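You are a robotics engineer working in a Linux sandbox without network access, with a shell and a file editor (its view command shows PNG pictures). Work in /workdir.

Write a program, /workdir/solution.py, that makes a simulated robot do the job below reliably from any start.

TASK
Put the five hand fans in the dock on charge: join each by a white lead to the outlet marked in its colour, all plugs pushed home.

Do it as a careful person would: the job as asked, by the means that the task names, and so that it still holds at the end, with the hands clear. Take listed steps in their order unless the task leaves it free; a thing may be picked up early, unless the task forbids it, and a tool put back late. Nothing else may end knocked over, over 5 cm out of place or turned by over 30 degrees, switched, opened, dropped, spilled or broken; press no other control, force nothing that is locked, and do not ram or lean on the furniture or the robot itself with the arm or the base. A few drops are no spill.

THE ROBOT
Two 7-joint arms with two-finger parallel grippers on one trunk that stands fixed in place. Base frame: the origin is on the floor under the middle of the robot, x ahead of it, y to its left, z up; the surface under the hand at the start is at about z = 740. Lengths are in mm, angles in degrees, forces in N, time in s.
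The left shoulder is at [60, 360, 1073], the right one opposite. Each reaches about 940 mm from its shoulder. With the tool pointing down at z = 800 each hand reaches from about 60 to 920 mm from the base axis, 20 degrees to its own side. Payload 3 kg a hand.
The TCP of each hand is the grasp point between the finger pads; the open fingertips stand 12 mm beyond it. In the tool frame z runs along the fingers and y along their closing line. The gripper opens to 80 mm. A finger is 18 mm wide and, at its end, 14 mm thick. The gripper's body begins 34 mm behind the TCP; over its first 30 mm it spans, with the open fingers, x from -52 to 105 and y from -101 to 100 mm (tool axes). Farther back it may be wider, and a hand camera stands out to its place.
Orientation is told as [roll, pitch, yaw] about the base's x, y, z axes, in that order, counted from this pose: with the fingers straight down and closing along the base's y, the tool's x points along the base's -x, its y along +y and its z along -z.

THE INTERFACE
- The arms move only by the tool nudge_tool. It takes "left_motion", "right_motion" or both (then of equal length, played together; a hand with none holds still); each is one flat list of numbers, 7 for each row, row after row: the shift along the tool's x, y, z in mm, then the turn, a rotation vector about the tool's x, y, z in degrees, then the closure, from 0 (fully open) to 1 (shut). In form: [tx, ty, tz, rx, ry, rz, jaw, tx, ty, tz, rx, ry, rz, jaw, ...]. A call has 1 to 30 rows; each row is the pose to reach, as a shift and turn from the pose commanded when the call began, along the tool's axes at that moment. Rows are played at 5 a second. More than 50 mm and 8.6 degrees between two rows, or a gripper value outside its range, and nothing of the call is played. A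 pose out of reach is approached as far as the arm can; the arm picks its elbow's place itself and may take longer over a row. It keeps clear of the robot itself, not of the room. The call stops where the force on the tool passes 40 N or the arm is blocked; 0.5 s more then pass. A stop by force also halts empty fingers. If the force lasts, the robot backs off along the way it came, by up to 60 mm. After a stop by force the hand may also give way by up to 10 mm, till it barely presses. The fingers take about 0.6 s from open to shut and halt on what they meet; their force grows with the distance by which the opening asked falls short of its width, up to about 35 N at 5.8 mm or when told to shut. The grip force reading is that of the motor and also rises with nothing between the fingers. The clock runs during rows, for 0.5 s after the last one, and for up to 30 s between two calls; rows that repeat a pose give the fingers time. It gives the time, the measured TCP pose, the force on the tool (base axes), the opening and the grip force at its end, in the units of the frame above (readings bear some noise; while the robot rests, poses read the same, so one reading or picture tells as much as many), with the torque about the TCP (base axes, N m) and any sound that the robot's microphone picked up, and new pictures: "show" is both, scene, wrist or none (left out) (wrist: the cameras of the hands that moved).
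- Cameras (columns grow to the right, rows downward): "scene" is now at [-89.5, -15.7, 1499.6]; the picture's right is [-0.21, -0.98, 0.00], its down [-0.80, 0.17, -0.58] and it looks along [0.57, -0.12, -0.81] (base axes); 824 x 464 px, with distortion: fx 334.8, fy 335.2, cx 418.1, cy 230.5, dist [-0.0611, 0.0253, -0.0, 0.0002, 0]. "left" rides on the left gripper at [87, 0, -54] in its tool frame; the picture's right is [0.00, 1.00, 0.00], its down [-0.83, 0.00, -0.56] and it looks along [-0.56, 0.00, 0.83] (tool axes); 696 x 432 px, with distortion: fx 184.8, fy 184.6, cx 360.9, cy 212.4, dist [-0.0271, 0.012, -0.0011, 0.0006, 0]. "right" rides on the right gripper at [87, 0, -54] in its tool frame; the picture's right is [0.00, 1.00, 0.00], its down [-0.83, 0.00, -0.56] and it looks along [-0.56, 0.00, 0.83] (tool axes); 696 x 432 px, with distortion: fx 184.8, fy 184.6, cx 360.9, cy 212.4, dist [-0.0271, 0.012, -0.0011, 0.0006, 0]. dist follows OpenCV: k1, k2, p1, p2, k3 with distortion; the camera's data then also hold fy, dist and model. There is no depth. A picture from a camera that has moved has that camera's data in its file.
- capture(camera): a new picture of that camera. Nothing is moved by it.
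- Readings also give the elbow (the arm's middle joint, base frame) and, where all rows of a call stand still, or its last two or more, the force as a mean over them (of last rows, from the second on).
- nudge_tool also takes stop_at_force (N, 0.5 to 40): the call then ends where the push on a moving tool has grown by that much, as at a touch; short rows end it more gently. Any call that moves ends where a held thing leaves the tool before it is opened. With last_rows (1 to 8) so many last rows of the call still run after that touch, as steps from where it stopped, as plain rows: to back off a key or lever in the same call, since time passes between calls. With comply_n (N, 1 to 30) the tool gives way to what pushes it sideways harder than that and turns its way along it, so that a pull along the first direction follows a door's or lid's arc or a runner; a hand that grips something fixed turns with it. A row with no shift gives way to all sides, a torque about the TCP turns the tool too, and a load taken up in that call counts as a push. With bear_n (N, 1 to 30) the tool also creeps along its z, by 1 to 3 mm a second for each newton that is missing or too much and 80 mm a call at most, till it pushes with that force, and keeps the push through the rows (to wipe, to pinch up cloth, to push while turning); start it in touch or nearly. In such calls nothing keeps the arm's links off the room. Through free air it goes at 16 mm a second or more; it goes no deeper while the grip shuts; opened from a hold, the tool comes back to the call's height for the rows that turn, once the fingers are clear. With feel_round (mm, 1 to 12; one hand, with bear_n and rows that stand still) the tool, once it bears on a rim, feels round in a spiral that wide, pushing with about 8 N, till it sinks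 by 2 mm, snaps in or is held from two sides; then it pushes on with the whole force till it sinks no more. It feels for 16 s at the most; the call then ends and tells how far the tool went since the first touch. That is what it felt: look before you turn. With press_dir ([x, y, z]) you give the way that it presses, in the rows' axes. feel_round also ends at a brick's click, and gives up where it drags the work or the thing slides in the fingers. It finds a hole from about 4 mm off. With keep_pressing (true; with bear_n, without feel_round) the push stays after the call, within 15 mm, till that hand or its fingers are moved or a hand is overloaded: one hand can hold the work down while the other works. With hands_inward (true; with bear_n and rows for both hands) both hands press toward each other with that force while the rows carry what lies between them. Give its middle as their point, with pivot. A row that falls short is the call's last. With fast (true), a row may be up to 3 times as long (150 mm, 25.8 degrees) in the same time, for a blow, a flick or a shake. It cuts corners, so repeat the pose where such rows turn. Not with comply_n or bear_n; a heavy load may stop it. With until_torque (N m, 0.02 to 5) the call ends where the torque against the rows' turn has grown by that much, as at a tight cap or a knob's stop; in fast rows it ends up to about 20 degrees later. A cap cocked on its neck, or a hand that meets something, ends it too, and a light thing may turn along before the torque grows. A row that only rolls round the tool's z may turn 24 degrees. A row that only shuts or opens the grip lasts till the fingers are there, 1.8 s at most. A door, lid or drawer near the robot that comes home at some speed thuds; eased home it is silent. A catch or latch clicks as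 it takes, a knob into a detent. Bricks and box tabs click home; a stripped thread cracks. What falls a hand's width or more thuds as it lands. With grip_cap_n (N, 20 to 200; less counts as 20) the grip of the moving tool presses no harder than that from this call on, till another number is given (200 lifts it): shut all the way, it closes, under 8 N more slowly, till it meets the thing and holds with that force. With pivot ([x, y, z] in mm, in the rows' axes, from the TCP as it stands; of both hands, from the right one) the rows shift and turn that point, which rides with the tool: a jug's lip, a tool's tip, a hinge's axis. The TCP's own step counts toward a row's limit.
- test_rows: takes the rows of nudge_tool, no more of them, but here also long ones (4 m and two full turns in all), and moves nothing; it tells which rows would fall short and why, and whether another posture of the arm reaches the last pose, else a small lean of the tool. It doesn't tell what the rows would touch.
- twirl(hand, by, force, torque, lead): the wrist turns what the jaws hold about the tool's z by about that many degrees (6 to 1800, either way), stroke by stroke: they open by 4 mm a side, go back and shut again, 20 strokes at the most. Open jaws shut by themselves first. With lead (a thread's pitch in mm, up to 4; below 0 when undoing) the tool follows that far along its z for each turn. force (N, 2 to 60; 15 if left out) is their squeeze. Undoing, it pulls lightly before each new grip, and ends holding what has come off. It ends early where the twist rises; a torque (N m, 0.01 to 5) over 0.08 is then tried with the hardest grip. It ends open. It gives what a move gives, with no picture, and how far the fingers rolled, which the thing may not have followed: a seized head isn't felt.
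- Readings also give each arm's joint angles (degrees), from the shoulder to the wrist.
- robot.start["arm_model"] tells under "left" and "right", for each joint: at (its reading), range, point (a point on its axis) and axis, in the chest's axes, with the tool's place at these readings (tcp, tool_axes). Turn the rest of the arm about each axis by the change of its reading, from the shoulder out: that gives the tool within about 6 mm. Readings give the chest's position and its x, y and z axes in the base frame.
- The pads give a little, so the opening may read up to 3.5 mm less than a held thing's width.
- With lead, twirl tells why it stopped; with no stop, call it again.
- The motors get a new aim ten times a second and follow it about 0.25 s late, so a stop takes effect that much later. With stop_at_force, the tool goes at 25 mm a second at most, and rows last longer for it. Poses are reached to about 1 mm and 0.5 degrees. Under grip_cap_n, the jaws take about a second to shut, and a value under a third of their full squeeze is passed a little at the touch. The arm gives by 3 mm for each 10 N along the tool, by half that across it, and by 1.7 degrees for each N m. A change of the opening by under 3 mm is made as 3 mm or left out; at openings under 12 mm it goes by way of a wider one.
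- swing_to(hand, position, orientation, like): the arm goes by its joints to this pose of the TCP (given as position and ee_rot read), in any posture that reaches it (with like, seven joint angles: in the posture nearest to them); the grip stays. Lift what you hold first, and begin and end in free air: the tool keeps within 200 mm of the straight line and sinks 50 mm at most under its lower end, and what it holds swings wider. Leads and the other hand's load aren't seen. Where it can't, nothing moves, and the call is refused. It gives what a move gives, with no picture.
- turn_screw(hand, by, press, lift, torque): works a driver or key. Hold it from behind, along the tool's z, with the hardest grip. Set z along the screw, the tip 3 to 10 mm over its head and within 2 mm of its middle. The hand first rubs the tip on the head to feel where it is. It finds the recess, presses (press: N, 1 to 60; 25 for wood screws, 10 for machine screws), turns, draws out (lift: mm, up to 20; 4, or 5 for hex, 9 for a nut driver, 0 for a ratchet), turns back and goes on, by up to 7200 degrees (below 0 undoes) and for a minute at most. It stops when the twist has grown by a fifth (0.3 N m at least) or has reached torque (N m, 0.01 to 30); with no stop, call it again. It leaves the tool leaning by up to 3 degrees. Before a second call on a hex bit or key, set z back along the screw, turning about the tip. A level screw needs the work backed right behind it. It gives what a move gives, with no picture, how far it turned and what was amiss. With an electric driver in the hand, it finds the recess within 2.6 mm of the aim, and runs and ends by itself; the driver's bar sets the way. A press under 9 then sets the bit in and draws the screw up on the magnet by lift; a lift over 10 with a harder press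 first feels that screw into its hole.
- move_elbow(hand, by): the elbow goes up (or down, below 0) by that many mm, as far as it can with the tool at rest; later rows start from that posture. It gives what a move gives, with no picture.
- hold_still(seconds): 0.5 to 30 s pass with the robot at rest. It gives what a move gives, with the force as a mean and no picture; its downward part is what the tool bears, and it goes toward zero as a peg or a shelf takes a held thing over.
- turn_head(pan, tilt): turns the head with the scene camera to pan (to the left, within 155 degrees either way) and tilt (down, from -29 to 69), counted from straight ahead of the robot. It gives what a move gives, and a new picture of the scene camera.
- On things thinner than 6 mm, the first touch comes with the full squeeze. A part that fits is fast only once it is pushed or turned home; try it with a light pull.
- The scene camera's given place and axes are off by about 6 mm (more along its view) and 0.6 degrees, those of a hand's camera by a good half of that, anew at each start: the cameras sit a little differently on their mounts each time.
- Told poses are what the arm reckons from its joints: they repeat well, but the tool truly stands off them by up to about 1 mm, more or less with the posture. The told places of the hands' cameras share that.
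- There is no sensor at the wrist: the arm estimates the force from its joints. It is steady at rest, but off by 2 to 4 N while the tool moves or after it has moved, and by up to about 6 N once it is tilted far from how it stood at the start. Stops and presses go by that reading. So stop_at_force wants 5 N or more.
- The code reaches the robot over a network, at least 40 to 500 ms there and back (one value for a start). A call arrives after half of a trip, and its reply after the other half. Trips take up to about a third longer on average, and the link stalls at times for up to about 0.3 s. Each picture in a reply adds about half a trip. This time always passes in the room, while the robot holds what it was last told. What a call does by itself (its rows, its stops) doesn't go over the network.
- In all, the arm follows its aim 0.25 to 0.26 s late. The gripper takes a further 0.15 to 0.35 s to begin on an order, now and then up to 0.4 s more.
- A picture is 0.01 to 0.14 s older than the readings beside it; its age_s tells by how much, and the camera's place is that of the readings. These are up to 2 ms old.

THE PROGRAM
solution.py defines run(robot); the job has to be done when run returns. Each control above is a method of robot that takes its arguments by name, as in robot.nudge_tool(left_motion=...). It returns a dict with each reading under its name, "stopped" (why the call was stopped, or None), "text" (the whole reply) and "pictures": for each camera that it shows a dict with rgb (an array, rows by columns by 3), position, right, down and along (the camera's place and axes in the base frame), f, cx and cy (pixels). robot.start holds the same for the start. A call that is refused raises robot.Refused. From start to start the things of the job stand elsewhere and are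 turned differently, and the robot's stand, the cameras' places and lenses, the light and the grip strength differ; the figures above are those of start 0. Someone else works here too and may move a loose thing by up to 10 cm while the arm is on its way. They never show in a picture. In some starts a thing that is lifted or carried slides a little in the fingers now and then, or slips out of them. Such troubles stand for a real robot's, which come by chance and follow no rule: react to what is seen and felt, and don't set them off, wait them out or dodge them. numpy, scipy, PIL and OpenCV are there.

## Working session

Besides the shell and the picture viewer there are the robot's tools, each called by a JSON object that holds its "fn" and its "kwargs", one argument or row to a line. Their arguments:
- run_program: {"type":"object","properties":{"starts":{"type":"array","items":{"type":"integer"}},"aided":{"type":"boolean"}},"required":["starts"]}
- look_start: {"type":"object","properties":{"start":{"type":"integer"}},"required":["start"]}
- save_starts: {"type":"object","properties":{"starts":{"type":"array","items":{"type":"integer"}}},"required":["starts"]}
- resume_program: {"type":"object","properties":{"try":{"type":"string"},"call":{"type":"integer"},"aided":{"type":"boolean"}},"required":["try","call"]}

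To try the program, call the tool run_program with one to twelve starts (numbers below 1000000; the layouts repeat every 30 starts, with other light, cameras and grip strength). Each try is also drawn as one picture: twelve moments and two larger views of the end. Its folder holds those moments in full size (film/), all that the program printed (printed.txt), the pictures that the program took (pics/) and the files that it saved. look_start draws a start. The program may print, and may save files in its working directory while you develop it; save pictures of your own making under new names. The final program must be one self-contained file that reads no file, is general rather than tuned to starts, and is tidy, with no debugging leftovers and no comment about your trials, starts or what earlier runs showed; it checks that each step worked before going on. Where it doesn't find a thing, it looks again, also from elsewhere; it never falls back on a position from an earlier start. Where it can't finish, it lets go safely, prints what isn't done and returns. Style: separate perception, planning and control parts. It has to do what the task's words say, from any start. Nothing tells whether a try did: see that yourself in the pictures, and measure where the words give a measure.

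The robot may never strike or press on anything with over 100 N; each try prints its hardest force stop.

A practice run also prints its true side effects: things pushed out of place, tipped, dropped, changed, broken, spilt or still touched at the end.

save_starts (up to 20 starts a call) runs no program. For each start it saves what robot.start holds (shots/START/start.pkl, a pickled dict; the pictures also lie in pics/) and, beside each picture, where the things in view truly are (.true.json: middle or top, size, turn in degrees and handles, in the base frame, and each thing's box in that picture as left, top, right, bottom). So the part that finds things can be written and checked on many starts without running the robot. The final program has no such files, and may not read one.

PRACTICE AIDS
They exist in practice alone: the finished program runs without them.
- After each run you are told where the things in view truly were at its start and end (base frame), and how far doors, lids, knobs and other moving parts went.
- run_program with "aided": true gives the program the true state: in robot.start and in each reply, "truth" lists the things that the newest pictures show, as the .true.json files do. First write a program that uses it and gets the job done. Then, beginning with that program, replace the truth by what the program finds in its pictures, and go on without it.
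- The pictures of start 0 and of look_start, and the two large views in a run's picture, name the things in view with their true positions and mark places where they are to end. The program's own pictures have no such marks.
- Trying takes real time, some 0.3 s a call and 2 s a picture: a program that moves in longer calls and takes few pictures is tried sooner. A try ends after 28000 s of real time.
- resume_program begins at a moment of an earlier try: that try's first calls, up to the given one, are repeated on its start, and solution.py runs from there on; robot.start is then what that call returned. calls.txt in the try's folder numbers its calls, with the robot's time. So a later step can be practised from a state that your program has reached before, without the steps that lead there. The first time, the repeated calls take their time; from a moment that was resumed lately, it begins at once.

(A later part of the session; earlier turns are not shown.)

```bash
cd /workdir && cat src/f_plan.py
```

```text
# ============================================================================
# Planning
# ============================================================================

# A plug is taken with the hand leaning back over its cord, and put in with the hand leaning forward.
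GRASP_TILT = -48.0
INSERTION_TILT = {LARGE: 42.0, SMALL: 39.5}   # the lesser keeps the camera off the hub
GRASP_BACK = {LARGE: 6.0, SMALL: 7.0}      # how far behind the plug's middle the TCP goes
CLEAN = 7.0                                # a grasp that costs less has a good hold and takes no cord with it
TRAVEL_HEIGHT = 175.0                      # of the TCP over the table
TETHER_REACH = 278.0                       # how far from one plugged end the other may be laid down
LANDING_X = -130.0                         # where, in the dock's frame, a hanging plug is let down
RUN_IN = 22.0                              # a plug is drawn forward as it is laid down, which straightens its cord
STRAIGHT_LEAD = 385.0                      # between the plugs of a lead that is laid out
HANGING = 40.0                             # how far behind the TCP the cord hangs from a plug in the fingers
HANGING_HEIGHT = 446.0                     # at which a plug is held for its lead to hang clear of the table
DEEP_OVERLAP = 1200.0                      # the area, in mm², from which two leads' cords may be wound round each other


@dataclass
class Station:
    """A pose of the TCP. The yaw isn't wrapped, so it tells which way round the wrist goes."""
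    p: np.ndarray
    yaw: float = 0.0
    tilt: float = 0.0
    roll: float = 0.0

    @property
    def angles(self):
        return vec(self.yaw, self.tilt, self.roll)

    @property
    def pose(self):
        return Pose(self.p, tool_axes(*self.angles))

    def shifted(self, shift):
        return replace(self, p=self.p + shift)

    def at_height(self, z):
        return replace(self, p=vec(self.p[0], self.p[1], z))

    def toward(self, other, share):
        return Station(self.p + share * (other.p - self.p), *(self.angles + share * (other.angles - self.angles)))

    def following(self, before, after):
        """This station, moved over the table as a plug is from one pose to another."""
        swing = wrap(heading(after.R[:, 0]) - heading(before.R[:, 0]))
        return Station(after.p + turn(0, 0, swing) @ (self.p - before.p), self.yaw + swing, self.tilt).at_height(self.p[2])


def camera_station(place, yaw=0.0, tilt=CAMERA_DOWN_TILT):
    return Station(place - tool_axes(yaw, tilt) @ CAMERA_IN_TOOL, yaw, tilt)


def wrist_yaw(hand, yaw):
    """The equal yaw that lies in this wrist's range."""
    return SIDE[hand] * ((SIDE[hand] * yaw + 215) % 360 - 215)


def fingertip_depth(tilt):
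    """How far the fingers' lowest edge lies below the TCP."""
    return 12 * np.cos(np.radians(tilt)) + 9 * abs(np.sin(np.radians(tilt)))


@lru_cache
def hand_points(opening, shut_to=None):
    """Points on the underside of the hand, with the fingers' way from this opening to a narrower one."""
    inside = (opening if shut_to is None else shut_to + 3) / 2
    fingers = [(x, side * y, z) for side in (1, -1) for z, half, inner, outer in
               ((12, 9, 0, 14), (8, 9, 0, 14.5), (2, 9, 0, 15), (-4, 9, 0, 15), (-10, 10, 2, 21), (-16, 11, 4, 27),
                (-25, 12, 5, 31))
               for x in np.linspace(-half, half, 5) for y in np.linspace(inside + inner, opening / 2 + outer, 6)]
    body = [(x, y, z) for y in np.linspace(-106, 106, 28)
            for x, z in ((0, -32), (-23, -32), (23, -32), (-32, -42), (32, -42), (-34, -62), (34, -62))]
    block = [(x, y, z) for y in np.linspace(-27, 27, 9) for x, z in ((-42, -43), (-52, -43), (-52, -52), (-53, -65),
                                                                     (-54, -80), (-47, -110), (-47, -135))]
    camera = [(x, y, z) for y in (-18, 0, 18) for x, z in ((55, -52), (74, -50), (91, -44), (110, -66))]
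    return np.array(fingers + body + block + camera, float)


def obstacles(dock, holes):
    """Boxes, in the dock's frame, round the dock and the plugs that stand in these holes."""
    return DOCK_BOXES + [(p - (9, 12, 0), p + (9, 12, 48)) for p in map(dock.frame.local, holes)]


class Relief:
    """Heights over the table of all that is in the hand's way when it goes for one plug, or for a cord."""

    def __init__(self, survey, leads, plug=None, with_own_cord=True):
        self.survey, self.table = survey, survey.dock.table
        self.heights = np.where(survey.white > 0.6, 2 * CORD_RADIUS, -np.inf).astype(np.float32)
        self.without([plug] if plug else [])
        for lead in sorted(leads, key=lambda lead: plug not in lead.plugs):
            if lead.cord is not None and plug not in lead.plugs:
                self._stroke(lead.cord, 2, 2 * CORD_RADIUS)
            elif lead.cord is not None and not with_own_cord:
                near, far = np.array_split(lead.cord if plug is lead.small else lead.cord[::-1], 2)
                self._stroke(near, 11, -np.inf)
                self._stroke(far, 4, 2 * CORD_RADIUS)
        for other in survey.plugs:
            if other is not plug:
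                self._stroke(other.spine(7)[1:-1], other.shape.body[1] - 3, 2 * other.pose.p[2] - other.lowest
                             - self.table + 1)
        x, y = np.meshgrid(survey.XS, survey.YS, indexing="ij")
        for low, high in survey.boxes:
            inside = (x > low[0] - 2) & (x < high[0] + 2) & (y > low[1] - 2) & (y < high[1] + 2)
            self.heights[inside] = np.maximum(self.heights[inside], high[2] + HUB_HEIGHT + 1.5)

    def _stroke(self, points, width, height):
        mask = np.zeros(self.heights.shape, np.uint8)
        line = np.column_stack(self.survey.cell(np.array(points))[::-1]).astype(np.int32)
        cv2.polylines(mask, [line], False, 1, int(round(width / Survey.CELL)))
        self.heights[mask > 0] = height

    def without(self, plugs, cord=None):
        """Count these plugs, and this cord, as taken away."""
        for plug in plugs:
            self._stroke([plug.tail - 6 * plug.axis, plug.pose.p + 17 * plug.axis], plug.shape.body[1] + 9, -np.inf)
        if cord is not None:
            self._stroke(cord, 11, -np.inf)
        return self

    def with_lead(self, small, large):
        """Count a lead as lying straight between these poses of its plugs."""
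        self._stroke([small.p, large.p], 14, 2 * CORD_RADIUS)
        for pose in (small, large):
            self._stroke(pose.apply([(-20, 0, 0), (20, 0, 0)]), 36, LARGE.body[2])
        return self

    def blockage(self, points):
        """Per set of points: (how many touch cords alone, how deep the deepest lies in something taller)."""
        heights = self.heights[self.survey.cell(points)]
        depth = heights - (points[..., 2] - self.table)
        tall = heights > 2 * CORD_RADIUS
        return ((depth > 0) & ~tall).sum(-1), np.where(tall, np.maximum(depth, 0), 0).max(-1)


@dataclass
class Grasp:
    station: Station
    opening: float
    cost: float = 0.0
    slack: float = 0.0      # for a grasp on a cord, how much of it lies between the fingers and the plug


@dataclass
class Layout:
    """How a lead is taken by one plug and laid out straight, and the poses of its plugs after that."""
    plug: Plug
    grasp: Grasp
    way: list
    small: Pose
    large: Pose


def leaning_station(hand, plug, table, askew=0.0):
    """Where the hand takes a plug so that it can put it in. The fingers straighten a plug that lies askew."""
    yaw = heading(plug.axis) + 180 + askew
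    place = plug.pose.p + GRASP_BACK[plug.shape] * direction(yaw)
    return Station(vec(place[0], place[1], table + fingertip_depth(GRASP_TILT)), wrist_yaw(hand, yaw), GRASP_TILT)


def leaning_grasp(hand, plug, relief):
    """The leaning grasp, if the plug lies flat on bare table and the hand has room; else None."""
    width = plug.shape.body[1]
    bed = lying(plug.shape, plug.pose.p, heading(plug.axis), relief.table - 3).apply(
        [(x, side * (width / 2 + y), 0) for x in range(-16, 23, 3) for y in (2, 4, 6) for side in (1, -1)])
    if plug.roll > 15 or abs(plug.pitch) > 6 or plug.lowest > relief.table + 2.5 or relief.blockage(bed)[0] > 2:
        return None
    for askew, gap in ((0, 5), (0, 3), (8, 5), (-8, 5)):
        station = leaning_station(hand, plug, relief.table, askew)
        cords, depth = relief.blockage(station.pose.apply(hand_points(width + 2 * gap, width)))
        if cords < 3 and depth == 0 and -130 < SIDE[hand] * station.yaw < 125:
            return Grasp(station, width + 2 * gap)
    return None


def faces_tip(station, plug):
    """Whether the camera is on the side of the plug's tip, as in the leaning grasp."""
    return direction(station.yaw) @ plug.axis < 0


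def upright_grasps(hand, plug, relief, leans=(0, -15, 15)):
    """Grasps from above that have room, best first. Those that touch no cord cost less than CLEAN."""
    grasps, width = [], plug.shape.body[2 if plug.on_edge else 1]
    for along, rise, flip, lean, gap in itertools.product((0, -5, 5, -10, 10), (1.2, 4.3), (180, 0), leans, (5, 3)):
        place = plug.pose.p + along * plug.axis
        height = max(relief.table, place[2] - plug.shape.body[2] / 2 - 2) + rise + fingertip_depth(lean)
        station = Station(vec(place[0], place[1], height), wrist_yaw(hand, heading(plug.axis) + flip), lean)
        cords, depth = relief.blockage(station.pose.apply(hand_points(width + 2 * gap, width)))
        if depth == 0:
            cost = min(cords, 12) + 0.1 * cords + 0.15 * abs(along) + 2.5 * (rise - 1.2) + 0.08 * abs(lean)
            grasps.append(Grasp(station, width + 2 * gap, cost + 0.5 * (5 - gap)))
    return sorted(grasps, key=lambda grasp: grasp.cost + CLEAN / 2 * (not faces_tip(grasp.station, plug)))


def cord_grasps(hand, cord, evidence, relief):
    """Grasps from above on a cord, given from its plug on, that have room and take nothing else; best first."""
    grasps, dock = [], relief.survey.dock
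    local = dock.frame.local(cord)
    for k in range(1, len(cord) - 2):
        way, height = unit(cord[k + 2] - cord[k - 1]), cord[k, 2] - relief.table
        if evidence[max(k - 2, 0):k + 3].mean() < 0.55 or abs(way[2]) > 0.9 or local[k, 0] < dock.edge + 14:
            continue
        for swing, overlap, opening in itertools.product((0, -25, 25, 180, 155, 205), (9, 4.5, 0.5), (22, 13)):
            tips = max(height - overlap, 0.0) if height > 7 else 0.0
            station = Station(vec(*cord[k, :2], relief.table + tips + fingertip_depth(0)),
                              wrist_yaw(hand, heading(way) + swing))
            cords, depth = relief.blockage(station.pose.apply(hand_points(opening, 8.0)))
            if depth == 0 and cords < 3:
                cost = (0.1 * k * CORD_STEP + 0.1 * abs(wrap(2 * swing)) + 0.02 * abs(station.yaw) + 2 * cords
                        + 0.7 * (9 - overlap) + 3 * (opening < 20) * (1 + (height > 7)) + 4 * (local[k, 0] > 10))
                grasps.append(Grasp(station, opening, cost, (k + 1) * CORD_STEP))
    return sorted(grasps, key=lambda grasp: grasp.cost)


def hauling_way(hand, grasp, plug, way, place, relief, tether):
    """Stations by which a plug is lifted on its cord, which runs this way in the fingers, and laid down at a place.

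    None if the cord's other end would be pulled."""
    start, axis, hang = grasp.station, place.R[:, 0], grasp.slack + plug.shape.length
    yaw = start.yaw + np.clip(wrap(heading(-axis) - heading(way)), -70, 70)
    yaw = yaw if wrist_yaw(hand, yaw) == yaw else start.yaw
    tip = vec(*(place.p + axis * plug.shape.length / 2)[:2], relief.table + fingertip_depth(0))
    below = np.vstack([np.linspace(a, b, 30) for a, b in ((plug.pose.p, start.p), (start.p, tip))])
    height = min(hang, 130.0) + max(relief.blockage(np.column_stack([below[:, :2], np.full(60, relief.table)]))[1], 0)
    laying = [Station(tip - back * axis + up * UP, yaw) for back, up in
              ((18, height), (18, 0.8 * min(hang, 130.0)), (0.65 * hang, 0.45 * min(hang, 130.0)), (0.95 * hang, 5.0))]
    for k, station in enumerate(laying):
        depth = relief.blockage(station.pose.apply(hand_points(grasp.opening + 8)))[1]
        laying[k] = station.shifted((depth + 8) * (depth > 0) * UP)
    stations = [start.at_height(max(laying[0].p[2], start.p[2] + 20))] + laying
    if tether is None or all(np.linalg.norm(s.p - tether - 35 * UP) < CORD_LENGTH - 45 - grasp.slack for s in stations):
        return stations
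    return None


def leaning_over(start, goal, table):
    """Stations by which the fingers, on both sides of a plug, go from an upright grasp to the leaning one."""
    stations = [start.toward(replace(goal, yaw=start.yaw), share) for share in np.linspace(0, 1, 8)[1:]]
    return [station.at_height(table + fingertip_depth(station.tilt) + 2.0) for station in stations]


def scrapes(hand, plug, relief):
    """Strokes of a fingertip's edge that draw a flat plug out to where it can be grasped, best first.

    Each is (station, shift)."""
    width, top, options = plug.shape.body[1], 2 * plug.pose.p[2] - plug.lowest, []
    track = [(x, y, 0) for x in np.linspace(-0.4, 0.45, 10) * plug.shape.length for y in np.linspace(0, 1, 10)]
    for yaw, length in itertools.product(heading(plug.axis) + vec(90, -90), (14, 22, 30)):
        shift = -length * direction(yaw)
        swept = vec(*plug.pose.p[:2], relief.table + 1) + np.array(track) @ [
            direction(heading(plug.axis)), shift * (1 + (width / 2 + 3) / length), UP]
        cords, depth = relief.blockage(swept)
        grasps = [upright_grasps(hand, Plug(plug.shape, plug.pose.shifted(shift * (1 + error / length))), relief, (0,))
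                  for error in (-3, 1)]
        cost = 0.1 * length + np.mean([min([grasp.cost for grasp in some], default=np.inf) for some in grasps])
        if depth > 0 or cost > CLEAN + 3:
            continue
        for tilt, beyond, along in itertools.product((30, 24, 18), (2.0, 0.5, -1.0), (0, 7, -7)):
            edge = plug.pose.p + (width / 2 + beyond) * direction(yaw) + along * plug.axis
            edge[2] = top - 3.2
            start = Station(edge - tool_axes(yaw, tilt) @ (9, 0, 12), wrist_yaw(hand, yaw), tilt)
            hull = start.pose.apply(hand_points(3.0)) + np.linspace(0, 1, 4)[:, None, None] * shift
            if relief.blockage(hull.reshape(-1, 3))[1] == 0:
                options.append((cost + 0.3 * cords - 1.5 * beyond + 0.15 * abs(along) - 0.05 * tilt
                                + 0.01 * abs(start.yaw), start, shift))
    return [option[1:] for option in sorted(options, key=lambda option: option[0])]


def bearing(dock, socket, points):
    """The direction from a socket to these points: 0 toward the table's front, more than 0 to the left."""
    local = dock.frame.local(points) - dock.frame.local(socket)
    return np.degrees(np.arctan2(local[..., 1], -local[..., 0]))


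def table_spots(hand, relief, span):
    """Points of the table, in this range of x in the dock's frame, that have been seen and that a hand can work at."""
    survey = relief.survey
    spots = plane_grid(survey.dock.frame, np.arange(*span, 10.0), np.arange(-450, 451, 15.0), -HUB_HEIGHT).reshape(-1, 3)
    return spots[survey.known[survey.cell(spots)] & (SIDE[hand] * spots[:, 1] > -270)]


def crowding(hand, shape, relief, spots, yaw):
    """The cost of a plug's lying at each spot with its tail toward yaw, where the hand needs room to lean over it."""
    model = Plug(shape, lying(shape, (0, 0), yaw + 180, 0))
    bed = plane_grid(Pose(0.5 * UP, model.pose.R), np.arange(-30, 30, 3.5), np.arange(-30, 31, 3.5)).reshape(-1, 3)
    hull = hand_points(shape.body[1] + 12) * (1, 1.02, 1)
    points = np.vstack([bed, leaning_station(hand, model, 0).shifted(-3 * model.axis).pose.apply(hull),
                        Station(13 * UP, yaw).pose.apply(hull)])
    cords, depth = relief.blockage(spots[:, None] + points[points[:, 2] < 90])
    wrist, upright = (np.linalg.norm((spots - back * model.axis - SHOULDER * (1, SIDE[hand], 1))[:, :2], axis=1)
                      for back in (130, 0))
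    strain = np.maximum(wrist - 630, 0) + np.maximum(300 - wrist, 0) + np.maximum(275 - upright, 0)
    return (4 * np.minimum(cords, 10) + 0.5 * cords + 100 * (depth > 0) + 5 * depth + 0.5 * strain + 0.03 * abs(yaw)
            + 0.2 * max(SIDE[hand] * yaw - 75, 0))


def remoteness(spots, hole, avoid):
    """The cost of spots that are far from a hole, if one is given, or within some (point, radius) to be avoided."""
    cost = sum(20.0 * (np.linalg.norm(spots - point, axis=1) < radius) for point, radius in avoid)
    return cost if hole is None else cost + 0.4 * np.maximum(abs(spots - hole)[:, 1] - 250, 0)


def resting_places(hand, plug, lead, relief, span, hole, avoid, reach=TETHER_REACH):
    """(cost, pose), best first, in which a plug could be laid on bare table with room for the hand to lean over.

    hole, if any, is the next that its lead goes into. A cord that is pushed back, kinked or turned far would spring
    or twist."""
    dock, shape, tether = relief.survey.dock, plug.shape, lead.socket
    anchor = tether if lead.cord is None else lead.cord[len(lead.cord) // 2]
    anchor = plug.tail - 150 * plug.axis if anchor is None else anchor
    spots = table_spots(hand, relief, span)
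    if tether is not None:
        spots = spots[np.linalg.norm(spots - tether, axis=1) < reach]
    distance = np.linalg.norm(spots - plug.pose.p, axis=1)
    penalty = 0.1 * distance + 0.3 * np.maximum(distance - 150, 0) + remoteness(spots, hole, avoid)
    if tether is None:
        penalty += 0.25 * np.maximum(np.linalg.norm(plug.pose.p - anchor) - np.linalg.norm(spots - anchor, axis=1), 0)
        penalty += 30 * plug.on_edge * (distance < 60)
    elif plug.on_edge:      # an arch of cord that leans to one side twists it; drawn taut to the other side, it doesn't
        wanted = -np.copysign(25, bearing(dock, tether, plug.pose.p))
        penalty += 3 * abs(bearing(dock, tether, spots) - wanted) + reach - np.linalg.norm(spots - tether, axis=1)
    else:
        penalty += 0.6 * np.maximum(abs(bearing(dock, tether, spots)) - 20, 0)
    options = []
    for yaw in SIDE[hand] * np.arange(-105, 106, 15):
        trailing = anchor - spots - 25 * direction(yaw)
        kink = abs(wrap(np.degrees(np.arctan2(trailing[:, 1], trailing[:, 0])) - yaw))
        swing = abs(wrap(yaw + 180 - heading(plug.axis)))
        cost = (penalty + crowding(hand, shape, relief, spots, yaw) + 0.3 * np.maximum(kink - 25, 0)
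                + 0.08 * swing + 0.5 * max(swing - 50, 0) * (not plug.on_edge))
        options += [(cost[i], lying(shape, spots[i], yaw + 180, relief.table)) for i in np.argsort(cost)[:2]]
    return sorted(options, key=lambda option: option[0])


def straight_places(hand, relief, hole, avoid):
    """Poses (small plug, large plug), best first, in which a lead could lie straight on the table."""
    dock, options = relief.survey.dock, []
    spots = table_spots(hand, relief, (dock.edge + 48, -40))
    for yaw in dock.yaw + vec(90, -90, 75, -75, 60, -60):
        ends = spots + STRAIGHT_LEAD * direction(yaw)
        strip = plane_grid(Pose(0.5 * UP, turn(0, 0, yaw)), np.arange(30, STRAIGHT_LEAD + 70, 5), (-14, 0, 14))
        crossed, bumped = relief.blockage(spots[:, None] + strip.reshape(-1, 3))
        cords, depth = relief.blockage(ends[:, None] + Station(13 * UP, yaw).pose.apply(hand_points(40.0)))
        cost = (crowding(hand, SMALL, relief, spots, yaw) + remoteness(spots, hole, avoid) + 6 * bumped + 3 * depth
                + 0.5 * np.minimum(cords, 20) + 0.4 * crossed + 0.02 * abs(spots - hole)[:, 1]
                + 0.05 * abs(dock.frame.local(spots)[:, 0] - LANDING_X - 20) + 0.1 * (90 - abs(yaw)))
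        usable = (abs(ends[:, 1]) < 500) & (abs(dock.frame.local(ends)[:, 1]) < 470) & (SIDE[hand] * ends[:, 1] > -250)
        options += [(cost[i], lying(SMALL, spots[i], yaw + 180, relief.table), lying(LARGE, ends[i], yaw, relief.table))
                    for i in np.argsort(cost) if usable[i]][:12:3]
    return [option[1:] for option in sorted(options, key=lambda option: option[0])[:10]]


def spreading_way(hand, start, plug, stages, place, far_place, crosswise, relief):
    """Stations by which a plug, gripped from above, is lifted by stages (point, height) till its lead hangs free, and
    is then drawn down to a place so that the other plug comes to lie at far_place.

    Held crosswise, it gives that one a quarter turn."""
    run = place.R[:, 0]
    if crosswise:
        place = Pose(place.p, turn(0, 0, -90 * np.sign(run[1])) @ place.R)
    end = start.following(plug.pose, place)
    end = replace(end, yaw=wrist_yaw(hand, end.yaw))
    depth = relief.blockage(end.pose.apply(hand_points(40.0)))[1]

    def above(point, height, station=end):
        trailing = min(height / 250, 1) * HANGING * turn(0, 0, station.yaw - start.yaw) @ plug.axis
        return replace(station, p=vec(*point[:2], relief.table + height) + trailing * (1, 1, 0))
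    top, tip = HANGING_HEIGHT, far_place.p - 50 * run
    return [*[above(*stage, start) for stage in stages], *[above(tip, top)] * 8, above(tip, top - 45),
            above(tip + 80 * run, top - 85), above(tip + 210 * run, top - 190), end.shifted(45 * UP - 20 * run),
            end.shifted((depth + 6) * UP)]


def outline(lead):
    """The convex patch of table that a lead takes up. A cord that wasn't followed is taken to lie in a U."""
    points = lead.cord if lead.cord is not None else np.vstack(
        [plug.pose.apply(box_corners((-205, -20, 0), (-25, 20, 0))) for plug in lead.plugs])
    return cv2.convexHull(points[:, :2].astype(np.float32))


def entangled_with(lead, leads):
    """The loose lead, if any, that lies so deep in this one that it might hang on it when it is lifted."""
    coiled = [one for one in leads if one.socket is None
              and (len(one.plugs) < 2 or apart(*one.plugs) < 0.7 * STRAIGHT_LEAD)]
    overlaps = {other: cv2.intersectConvexConvex(outline(lead), outline(other))[0]
                for other in coiled if other is not lead and lead in coiled}
    debug("  overlaps", [round(a) for a in overlaps.values()]) if any(overlaps.values()) else 0  #DBG
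    return max((other for other in overlaps if overlaps[other] > DEEP_OVERLAP), key=overlaps.get, default=None)


def parting_stages(dock, side, outer_plug, inner_plug):
    """Stages (point, height) by which two entangled leads are drawn apart: for the hand on their side, which first
    makes room for the other, and for that other hand."""
    def front(y):
        return vec(dock.frame.apply((-100, 0, 0))[0], side * y, dock.table)
    inner_y = side * inner_plug.pose.p[1]
    return ([(outer_plug.pose.p, 70), (front(inner_y + 290), 130), (front(max(inner_y + 290, 500)), HANGING_HEIGHT)],
            [(inner_plug.pose.p, 70), (front(min(inner_y, 100)), HANGING_HEIGHT), (front(-400), HANGING_HEIGHT)])


def insertion_station(hole, held, dock, height, tilt=None):
    """The station at which the held plug (given in tool axes) stands upright with its tip this high over a hole."""
    if tilt is None:
        tilt = 90 - np.degrees(np.arctan2(held.axis[2], held.axis[0]))
    tip = held.pose.p + held.axis * held.shape.length / 2
    return Station(hole + height * UP - tool_axes(dock.yaw, tilt) @ tip, dock.yaw, tilt)


def leaning_mouth(hole, held, dock, lean):
    """The station at which the held plug's tip meets a hole, with the plug leaning this far toward the robot.

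    Where the hand can't lean so far it is drawn back instead, and the plug turns in the fingers."""
    beyond = max(lean - (3 if held.shape is SMALL else 6), 0)
    station = insertion_station(hole, held, dock, 0, INSERTION_TILT[held.shape] + lean - beyond)
    return station.shifted(-0.42 * beyond * dock.frame.R[:, 0])


def landing_place(relief, socket):
    """A bare place in front of a socket on which the other plug of its lead can be let down."""
    dock = relief.survey.dock
    row = dock.frame.local(socket)[1]
    wanted = row + 0.3 * np.clip(row, -FAN_PITCH, FAN_PITCH) * (abs(row) < 1.5 * FAN_PITCH)
    ys = wanted + np.arange(-60, 61, 10)
    spots = plane_grid(dock.frame, [LANDING_X], ys, -HUB_HEIGHT)[0]
    bed = plane_grid(Pose(0.5 * UP, dock.frame.R), np.arange(-20, 70, 3), np.arange(-35, 36, 3)).reshape(-1, 3)
    cords, depth = relief.blockage(spots[:, None] + bed)
    return spots[np.argmin(0.3 * abs(ys - wanted) + np.minimum(cords, 40) + 3 * depth)]


def lifting_foot(dock, lead):
    """The place over which a lead is lifted off the table."""
    x, y, z = dock.frame.local(lead.middle)
    return dock.frame.apply((np.clip(x, LANDING_X, -50), y, z))


def dangling_way(start, over, foot, landing):
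    """Stations from a leaning grasp to over a hole, by which the lead is lifted over foot till it hangs free, which
    parts it from other leads and undoes its coils, and is let down with its other plug on the landing place."""
    def above(place, height):
        return replace(start, p=vec(*place[:2], landing[2] + height) - HANGING * direction(start.yaw))
    top = HANGING_HEIGHT
    lifted, down = above(foot, 250), above(landing, top - 70)
    return [start.toward(lifted, 0.35).at_height(landing[2] + 125), lifted, above(foot, top), *[above(landing, top)] * 6,
            down, down.toward(over, 0.4).at_height(landing[2] + 285), down.toward(over, 0.8).at_height(landing[2] + 205)]


def over_lane(dock, socket, lane, height, span):
    """The point over a lane, this high over the table, that is span away from the plug that stands in a socket."""
    x, row, z = dock.frame.local(socket)
    aside, rise = np.clip(lane - row, -130, 130), height - HUB_HEIGHT - z - 33
    return dock.frame.apply((x - np.sqrt(span ** 2 - aside ** 2 - rise ** 2), row + aside, height - HUB_HEIGHT))


def drawing_out(dock, lead, station):
    """Stations that draw a lifted plug toward the table's front till its plugged cord is nearly taut, first low and
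    then higher. That takes the cord out from beside and under the fan's loop. The plug's tail faces the fan."""
    row = dock.frame.local(lead.socket)[1]
    lane = row + np.clip(lead.lane - row, -50, 50)
    return [replace(station, p=over_lane(dock, lead.socket, lane, height, span))
            for height, span in ((48, 315), (150, 310))]


def arching_ways(start, over, lead, dock):
    """Ways from a leaning grasp to over a hole, by which a cord that is plugged into a fan at its other end is
    lifted clear of the fan's loop; best first."""
    ways, lifted = [], start.shifted(28 * UP)
    for tilt in (-25, 0, start.tilt):
        low, high = drawing_out(dock, lead, replace(start, yaw=dock.yaw, tilt=tilt))
        top = replace(high.toward(over, 0.45), p=over_lane(dock, lead.socket, dock.frame.local(high.p)[1], 265, 266))
        ways.append([lifted, low, high, top, over.at_height(lead.socket[2] + 175)])
    return ways + [[lifted, *ways[0][2:]], [lifted, *ways[0][3:]]]


def carrying_height(grasp, end, axis, relief):
    """How far a plug is lifted so that it and the hand clear all that lies on their way."""
    hull = np.vstack([hand_points(grasp.opening), box_corners((-33, -9, 0), (33, 9, 14))])
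    behind = end.shifted(-RUN_IN * axis)
    swept = [a.toward(b, share).pose.apply(hull) for a, b in ((grasp.station, behind), (behind, end))
             for share in np.linspace(0, 1, 16)]
    return relief.blockage(np.vstack(swept))[1] + 22


def carrying_way(start, end, axis, lift, lead, dock):
    """Stations by which a plug is taken to where it lies along this axis, with its cord lifted over things."""
    last = [end.shifted(lift * UP), end.shifted(10 * UP)]
    if lead.socket is None:
        extra = np.clip(0.5 * np.linalg.norm(end.p - start.p) - lift, 0, 50)
        return [start.shifted((lift + extra) * UP),
                end.shifted((lift + extra) * UP - (RUN_IN + 0.4 * extra) * axis)] + last
    facing = replace(end, yaw=end.yaw + wrap(dock.yaw - heading(-axis)))
    across = replace(end, p=over_lane(dock, lead.socket, dock.frame.local(end.p)[1], 150, 290))
    return [start.shifted(lift * UP), *drawing_out(dock, lead, facing), across] + last


def low_way(start, over):
    return [start.shifted(100 * UP + 26 * unit(over.p - start.p))]


def transfer_ways(start, over, lead, dock, landing):
    """The ways by which a plug of this lead can go from a leaning grasp to over its hole, best first."""
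    if lead.socket is not None:
        return arching_ways(start, over, lead, dock) + [low_way(start, over)]
    foot = lifting_foot(dock, lead)
    return [dangling_way(start, over, landing + share * (foot - landing), landing) for share in (1, 0.5, 0)] + [
        low_way(start, over)]


def next_fan(fans, dock):
    """Middle fans first, and none whose large plug would stand where the camera must go for a later one."""
    def blocks(fan):
        outlet = ROW[dock.outlet_of_fan[fan]] * OUTLET_PITCH
        return any(abs(outlet - ROW[other] * FAN_PITCH) < 30 for other in fans if other != fan)
    return min(fans, key=lambda fan: (blocks(fan), abs(ROW[fan]), fan))


def lead_for(fan, fans, leads, dock):
    """Of the leads that fall to this fan's side when all are shared out along the row, the one farthest in front."""
    places = dock.frame.local([lead.middle for lead in leads])
    doubts = [(lead.doubt + 150 * (len(lead.plugs) < 2)) ** 2 for lead in leads]
    cost = (places[:, 1] - FAN_PITCH * ROW[fans, None]) ** 2 + doubts
    cost[fans.index(fan)] -= 1e7
    shares = [j for i, j in zip(*linear_sum_assignment(cost)) if np.sign(ROW[fans[i]]) == np.sign(ROW[fan])]
    return leads[min(shares, key=lambda j: dock.frame.local([plug.pose.p for plug in leads[j].plugs])[:, 0].mean())]
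```

```bash
cd /workdir && cat src/e_trail.py src/g_ctl.py && cat d28.py && cat go.py xl.py x5.py
```

```text
# ============================================================================
# Perception: a cord in space
# ============================================================================

CORD_STEP = 5.0
HIGHEST_ARCH = 125.0        # over the hub
BENDS = np.array([(0, 0, 0)] + [size * direction(a) for size, count in ((0.14, 6), (0.34, 9))
                                for a in np.arange(count) * 360 / count])[:, :2]


def inside_boxes(points, boxes, margin=0.0):
    low, high = np.array(boxes, float).transpose(1, 0, 2)
    return ((points[..., None, :] > low - margin) & (points[..., None, :] < high + margin)).all(-1).any(-1)


def cord_evidence(views, points, ways):
    """How clearly the pictures show a white cord through these points along these ways, from 0 to 1."""
    total, weights = np.zeros(len(points)), np.full(len(points), 0.25)
    for view in views:
        pixels = view.project(points)
        along = view.project(points + ways) - pixels
        distance = np.linalg.norm(points - view.camera.p, axis=1)
        across = along[:, ::-1] * (1, -1) / (np.linalg.norm(along, axis=1)[:, None] + 1e-9)
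        across *= (1.6 + CORD_RADIUS * view.focal[0] / np.maximum(view.camera.local(points)[:, 2], 40))[:, None]
        grid = (pixels + across * vec(0, -1, 1, -0.45, 0.45)[:, None, None]).astype(np.float32)
        middle, left, right, *flanks = cv2.remap(view.whiteness, grid, None, cv2.INTER_LINEAR)
        lighter = np.clip((middle - np.maximum(left, right)) / 0.3, 0, 1)
        borders = [np.clip(np.maximum(abs(flank - beside), middle - beside) / 0.2, 0, 1)
                   for flank, beside in zip(flanks, (left, right))]
        pale = np.clip((middle - view.white_level + 1.05) / 0.35, 0, 1)
        weight = cv2.remap(view.clear, grid[:1], None, cv2.INTER_NEAREST)[0] * np.minimum(220 / distance, 1) ** 3
        total += weight * pale * (0.2 + 0.35 * lighter + 0.45 * borders[0] * borders[1])
        weights += weight
    return total / weights


def follow_cord(views, dock, start, way, length, goal=None):
    """The run of the cord that leaves this point this way, by a beam search through all the pictures.

    With a goal, it has to end there. Returns its points and the evidence for each."""
    points, ways, merit, trail = start[None], way[None], np.zeros(1), []
    for left in np.arange(length - CORD_STEP, -1, -CORD_STEP):
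        side = np.cross(ways, np.where(abs(ways[:, 2:]) < 0.8, UP, UP[::-1]))
        side /= np.linalg.norm(side, axis=1)[:, None]
        ways = (ways[:, None] + BENDS @ np.stack([side, np.cross(ways, side)], 1)).reshape(-1, 3)
        ways /= np.linalg.norm(ways, axis=1)[:, None]
        parents, bends = np.divmod(np.arange(len(ways)), len(BENDS))
        points = points[parents] + CORD_STEP * ways
        local, evidence = dock.frame.local(points), cord_evidence(views, points, ways)
        solid = inside_boxes(local, DOCK_BOXES[:2], -2) | (local[:, 2] < 0.5 - HUB_HEIGHT) & (local[:, 0] > dock.edge)
        merit = merit[parents] + evidence - 1.5 * (BENDS[bends] ** 2).sum(1) - solid - (local[:, 2] > HIGHEST_ARCH)
        if goal is not None:
            merit -= 0.1 * np.maximum(np.linalg.norm(points - goal, axis=1) - 0.97 * left - 12, 0)
        order = np.argsort(-merit)[:3000]
        cells = np.rint(np.hstack([points[order] / 1.5, ways[order] / 0.3])).astype(np.int64) @ 1009 ** np.arange(6)
        keep = order[np.sort(np.unique(cells, return_index=True)[1])[:450]]
        points, ways, merit = points[keep], ways[keep], merit[keep]
        trail.append((parents[keep], points, evidence[keep]))
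    index, run = 0, []
    for parents, points, evidence in reversed(trail):
        run.append((*points[index], evidence[index]))
        index = parents[index]
    run = np.array(run[::-1])
    return run[:, :3], run[:, 3]


def follow_tether(survey, plug, socket):
    return follow_cord(survey.pictures, survey.dock, plug.tail, -plug.axis, CORD_LENGTH - 25, socket + 55 * UP)


def tether_evidence(survey, plug, socket):
    """How clearly a cord runs from this plug on the table to the plug that stands in this socket, from 0 to 1."""
    if np.linalg.norm(plug.tail - socket - 55 * UP) > CORD_LENGTH - 15:
        return 0.0
    _, evidence = follow_tether(survey, plug, socket)
    return (evidence.mean() + evidence[:40].mean()) / 2


def find_lane(survey, plug, socket):
    """The y, in the dock's frame, toward which a plugged cord can be lifted without catching under a fan's loop:
    the side on which it passes the loops if it lies low there, else that of its free plug."""
    cord, evidence = follow_tether(survey, plug, socket)
    cord, row = survey.dock.frame.local(cord), survey.dock.frame.local(socket)[1]
    k = np.argmax(cord[:, 0] > 12)
    debug("  lane", cord[k], evidence[:k + 1].mean())  #DBG
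    if k and cord[k, 2] < 15 and evidence[:k + 1].mean() > 0.5:
        return row + 1.5 * (cord[k, 1] - row)
    return cord[0, 1]


# ============================================================================
# Control
# ============================================================================

OUT_OF_REACH = "out of reach"


class Setback(Exception):
    """A step didn't work out; the job looks again and goes on from what it finds."""


class Blocked(Setback):
    """An arm didn't get through."""


class Arm:
    """One arm with its gripper and camera."""

    def __init__(self, robot, hand):
        self.robot, self.hand, self.side = robot, hand, SIDE[hand]
        self.shoulder = SHOULDER * (1, self.side, 1)
        self.reply = robot.start
        self.mount = np.zeros(6)
        self.dock = None
        self.snapped = False            # whether a plug has been heard to go home
        self.taken_at = None            # the station at which the plug in the fingers was picked up
        self.way_back = []              # stations that lead back toward it with the cord clear of the dock
        self.opening = min(self.width, FULL_OPENING)
        self.station = Station(np.zeros(3))
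        self._adopt_pose()

    @property
    def pose(self):
        angles = Rotation.from_euler("xyz", self.reply[self.hand + "_ee_rot"], degrees=True)
        return Pose(vec(*self.reply[self.hand + "_position"]), angles.as_matrix() @ TOOL_DOWN)

    @property
    def width(self):
        return self.reply[self.hand + "_grip_width"]

    @property
    def force(self):
        return vec(*self.reply[self.hand + "_contact_force"])

    def _adopt_pose(self):
        """Count from the measured pose, as the robot does after a stop."""
        self.aim = self.pose
        pitch, roll, yaw = Rotation.from_matrix(self.aim.R @ TOOL_DOWN).as_euler("yxz", degrees=True)
        self.station = Station(self.aim.p, self.station.yaw + wrap(yaw - self.station.yaw), -pitch, roll)

    def _note(self, reply):
        self.reply = reply
        self.snapped |= any(line.startswith("heard") and "snap" in line for line in reply["text"].splitlines())
        debug_reply(self, reply)  #DBG

    def _path(self, stations, step, angle):
        path, here = [], self.station
        for goal in stations:
            swing = np.linalg.norm(goal.angles - here.angles)
            count = max(1, int(np.ceil(max(np.linalg.norm(goal.p - here.p) / step, swing / angle))))
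            path += [here.toward(goal, (k + 1) / count) for k in range(count)]
            here = goal
        return path

    def _rows(self, path):
        closure = 1 - self.opening / FULL_OPENING
        rows = [(*self.aim.local(s.p), *rotvec_of(self.aim.R.T @ s.pose.R), closure) for s in path]
        return {self.hand + "_motion": [float(value) for row in rows for value in row]}

    def can_follow(self, *stations):
        for step, angle in ((30, 10), (45, 14), (65, 18), (100, 25), (200, 45), (400, 90)):
            path = self._path(stations, step, angle)
            if len(path) <= 30:
                try:
                    return "fall short" not in self.robot.test_rows(**self._rows(path))["text"]
                except self.robot.Refused:
                    break
        return False

    def move(self, *stations, step=40.0, rest=1, **options):
        """Go through these stations. Returns why the move ended early, or None."""
        path = self._path(stations, step, 7.5)
        path += path[-1:] * rest
        for start in range(0, len(path), 20):
            part = path[start:start + 20]
            try:
                self._note(self.robot.nudge_tool(**self._rows(part), **options))
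            except self.robot.Refused as refusal:
                self._adopt_pose()
                return str(refusal)
            self.station, self.aim = part[-1], part[-1].pose
            short = OUT_OF_REACH in self.reply["text"] or np.linalg.norm(self.pose.p - self.aim.p) > 12
            if self.reply["stopped"] or short:
                self._adopt_pose()
                return self.reply["stopped"] or (OUT_OF_REACH if short else None)
        return None

    def go(self, *stations, **options):
        """A move that has to get through."""
        why = self.move(*stations, **options)
        if why:
            debug("stopped", why[:90], self.force)  #DBG
            raise Blocked(f"the {self.hand} arm didn't get through")

    def close_in(self, target, heights, **options):
        """Come down over a target by stages, each making up for what the arm missed sideways in the last."""
        offset = np.zeros(3)
        for height in heights:
            self.go(target.shifted(height * UP + offset), step=14, **options)
            offset = offset + np.clip(0.9 * (target.p - self.pose.p) * (1, 1, 0), -2, 2)
        return target.shifted(offset)

    def open(self, opening):
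        self.opening = opening
        self.move(self.station, rest=2)

    def shut(self, gently=False):
        """Shut the fingers. Returns the width of what they hold."""
        self.opening = 0.0
        for _ in range(2):
            if not self.move(self.station, rest=6 if gently else 2, grip_cap_n=20 if gently else 200):
                break
        return self.width

    def ease_wrist(self, goal, *stations):
        """Go to goal in a posture from which the further stations are in reach. If need be the wrist is taken round
        first: the hand leans back, turns aside, leans forward again and turns back."""
        detours = [[]] + [[replace(goal, tilt=tilt), replace(goal, tilt=tilt, yaw=goal.yaw + swing),
                           replace(goal, yaw=goal.yaw + swing)]
                          for tilt in (10, -15) for swing in (40, -40, 70, -70, 100, -100)]
        for further in (stations, stations, stations[:1]):
            detour = next((way for way in detours if self.can_follow(*way, goal, *further)), None)
            debug("ease", detour and detour[1].angles, self.reply[self.hand + "_joint angles"]) if detour != [] else 0  #DBG
            if detour is not None and not self.move(*detour, goal, step=16, rest=2) and self.can_follow(*further):
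                return
        self.go(goal, step=16, rest=2)

    def look(self):
        reply = self.robot.capture(camera=self.hand)
        view = View(reply["pictures"][self.hand], self.mount, self.pose, self.width)
        debug_view(self, reply, view)  #DBG
        return view

    def _swing(self, place):
        like = [-self.side * heading(place - self.shoulder), -20, 0, 145, 0, 58, 0]
        try:
            self._note(self.robot.swing_to(hand=self.hand, position=[float(v) for v in place],
                                           orientation=[0.0, 0.0, 0.0], like=[float(v) for v in like]))
        except self.robot.Refused:
            return False
        self.station = Station(place)
        self._adopt_pose()
        return np.linalg.norm(self.pose.p - place) < 20

    def withdraw(self, place):
        """Rise clear of everything and swing to this place, into the posture in the middle of the joints' ranges."""
        high = self.station.at_height(max(self.station.p[2], place[2]))
        unfolded = high.shifted(150 * unit((high.p - self.shoulder) * (1, 1, 0)))
        for station in (high, replace(high, tilt=0.0), unfolded, replace(unfolded, tilt=0.0),
                        high.toward(Station(place), 0.5), Station(place), None):
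            if station:
                self.move(station, rest=0)
            if (self.pose.p[2] > place[2] - 50 or not station) and self._swing(place):
                return
            debug("withdraw failed", self.pose.p, self.reply[self.hand + "_joint angles"])  #DBG
        if np.linalg.norm(self.pose.p - place) > 40:
            raise Setback(f"the {self.hand} arm couldn't draw back")
from vv import *
import re
def cord_height(views, point, way):
    across, found = np.cross(UP, unit(way * (1, 1, 0))), []
    offsets = np.arange(-9, 9.01, 0.1)
    grid = point + offsets[:, None, None] * across + np.arange(-4, 5)[:, None] * way
    for view in views:
        profile = -ndimage.gaussian_filter1d(view.sample(grid, view.whiteness).mean(1), 16, order=2)
        ray = point - view.camera.p
        found.append((ray @ across / -ray[2], offsets[np.argmax(profile - (abs(offsets) > 4.5))]))
    f=np.array(found); c=np.polyfit(*f.T,1)
    return point[2] + c[0], abs(np.polyval(c,f[:,0])-f[:,1]).max()
for s in (26,15,0,21,13):
    r=f'052_start{s}'; D=load(r); ids=[int(x) for x in re.findall(r'near (\d+)',open(f'runs/{r}/log.txt').read())]
    S=survey_of(D,1); S.dock.edge=-168; dock=S.dock; L=pair_plugs(S,[]); near=[view_of(D,i) for i in ids]
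    l,o=[(l,o) for l in L for o in [entangled_with(l,L)] if o][0]
    A,B=sorted((l,o),key=lambda l:np.mean([p.pose.p[0] for p in l.plugs]))
    for views in (S.pictures,):
        t=time.time(); leg=lambda p: follow_cord(views,dock,p.tail,-p.axis,150)[0]
        a=leg(A.small)
        for p in B.plugs:
            b=leg(p); d=np.linalg.norm((a[:,None]-b)[...,:2],axis=2); i,j=np.unravel_index(d.argmin(),d.shape)
            if d.min()>4: continue
            out=[]
            for c,k in ((a,i),(b,j)):
                out.append([np.round(cord_height(near[1:],c[m],unit(c[min(m+1,len(c)-1)]-c[max(m-1,0)])),1)-(dock.table,0) for m in np.clip((k-3,k+3),0,len(c)-1)])
            print(s,p.shape.name,i,j,'tracker',(a[i,2]-b[j,2]).round(1),np.array(out).round(1).tolist(),round(time.time()-t,1))
# go.py RUN seated(S2,L2) [stop_after_n_seated] : solution that carries on the job from a resumed state
import xl,sys
n=int(sys.argv[3]) if len(sys.argv)>3 else 99
xl.make(sys.argv[1],f'''
J.seated={{({{'S':SMALL,'L':LARGE}}[s[0]],int(s[1])) for s in '{sys.argv[2]}'.split(',') if len(s)==2}}
J.leads=[Lead(socket=dock.sockets[f]) for sh,f in J.seated if sh is SMALL and (LARGE,f) not in J.seated]
seat=J.seat
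def limited(f,s):
    ok=seat(f,s)
    if len(J.seated)>={n}: raise Setback('enough')
    return ok
J.seat=limited
try: J.work()
except Setback as e: debug(e)
J.finish()
''')
# helper: build an experiment solution. xl.make(RUN, body) ; body gets J (with docks), robot
import pickle,os,numpy as np
def make(run,body,extra=''):
    D=pickle.load(open(f'runs/{run}/dbg.pkl','rb')); os.system('python3 build.py out'); st={}
    for s in D['surveys']:
        v=D['views'][s['views'][-1]]; st[v['hand']]=(v['mount'].tolist(),[np.array(a).tolist() for a in s['dock']])
    body='\n'.join('        '+l for l in body.strip('\n').split('\n'))
    open('solution.py','a').write(f'''
{extra}
def snap(robot,tag=''):
    r=robot.capture(camera='scene'); _D.setdefault('scenes',[]).append((_D['t'],cv2.imencode('.jpg',r['pictures']['scene']['rgb'])[1]))
    debug('snap',len(_D['scenes'])-1,tag); return r.get('truth')
def run(robot):
    J=Job(robot)
    for h,(m,d) in {st}.items():
        a=J.arms[h]; a.mount=np.array(m); a.dock=Dock(Pose(np.array(d[0]),np.array(d[1])),np.array(d[2]),np.array(d[3]),d[4]); a.dock.edge=-168.0
    L,R=J.arms['left'],J.arms['right']; dock=L.dock
    try:
{body}
    finally: debug_end(robot)
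''')
import os
os.system('python3 build.py out')
open('solution.py','a').write('''
def snap(robot,tag=''):
    r=robot.capture(camera='scene'); _D.setdefault('scenes',[]).append((_D['t'],cv2.imencode('.jpg',r['pictures']['scene']['rgb'])[1]))
    debug('snap',len(_D['scenes'])-1,tag); return r.get('truth')
def run(robot):
    J=Job(robot)
    try:
        for a in J.arms.values(): J.park(a)
        J.rough_dock=J.find_dock(); J.overview()
        l,o=[(l,o) for l in J.leads for o in [entangled_with(l,J.leads)] if o][0]
        front,rear=sorted((l,o),key=lambda l:np.mean([p.pose.p[0] for p in l.plugs]))
        dock=J.working.dock; arm=J.take_over('left' if dock.frame.local(l.middle)[1]>0 else 'right'); dock=arm.dock
        J.lead=rear; S=J.survey(arm); rear=J.lead
        c=cv2.intersectConvexConvex(outline(l),outline(o))[1].reshape(-1,2).mean(0); c=vec(*c,dock.table)
        debug('centre',dock.frame.local(c))
        for d in ((0,0),(0,-45),(0,45),(-55,0),(45,0)):
            st=camera_station(c+vec(*d,135),dock.yaw); arm.move(*(J.route(arm,st) if d==(0,0) else []),st); debug('near',arm.look().no)
        plug=rear.large; g=J.best_grasps(arm,plug,Relief(S,J.leads,plug),99)[0]; J.grip(arm,plug,g); s=arm.station; foot=lifting_foot(dock,rear)
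        def at(p,h): return replace(s,p=vec(*p[:2],dock.table+h))
        arm.go(at(.65*plug.pose.p+.35*foot,125),at(foot,250),step=16); snap(robot)
        arm.go(at(foot,446),step=16,rest=4); snap(robot)
        arm.go(at(dock.frame.apply((-110,arm.side*100,0)),480),step=16,rest=8); snap(robot)
    except Setback as e: debug(e)
    finally: debug_end(robot)
''')
```

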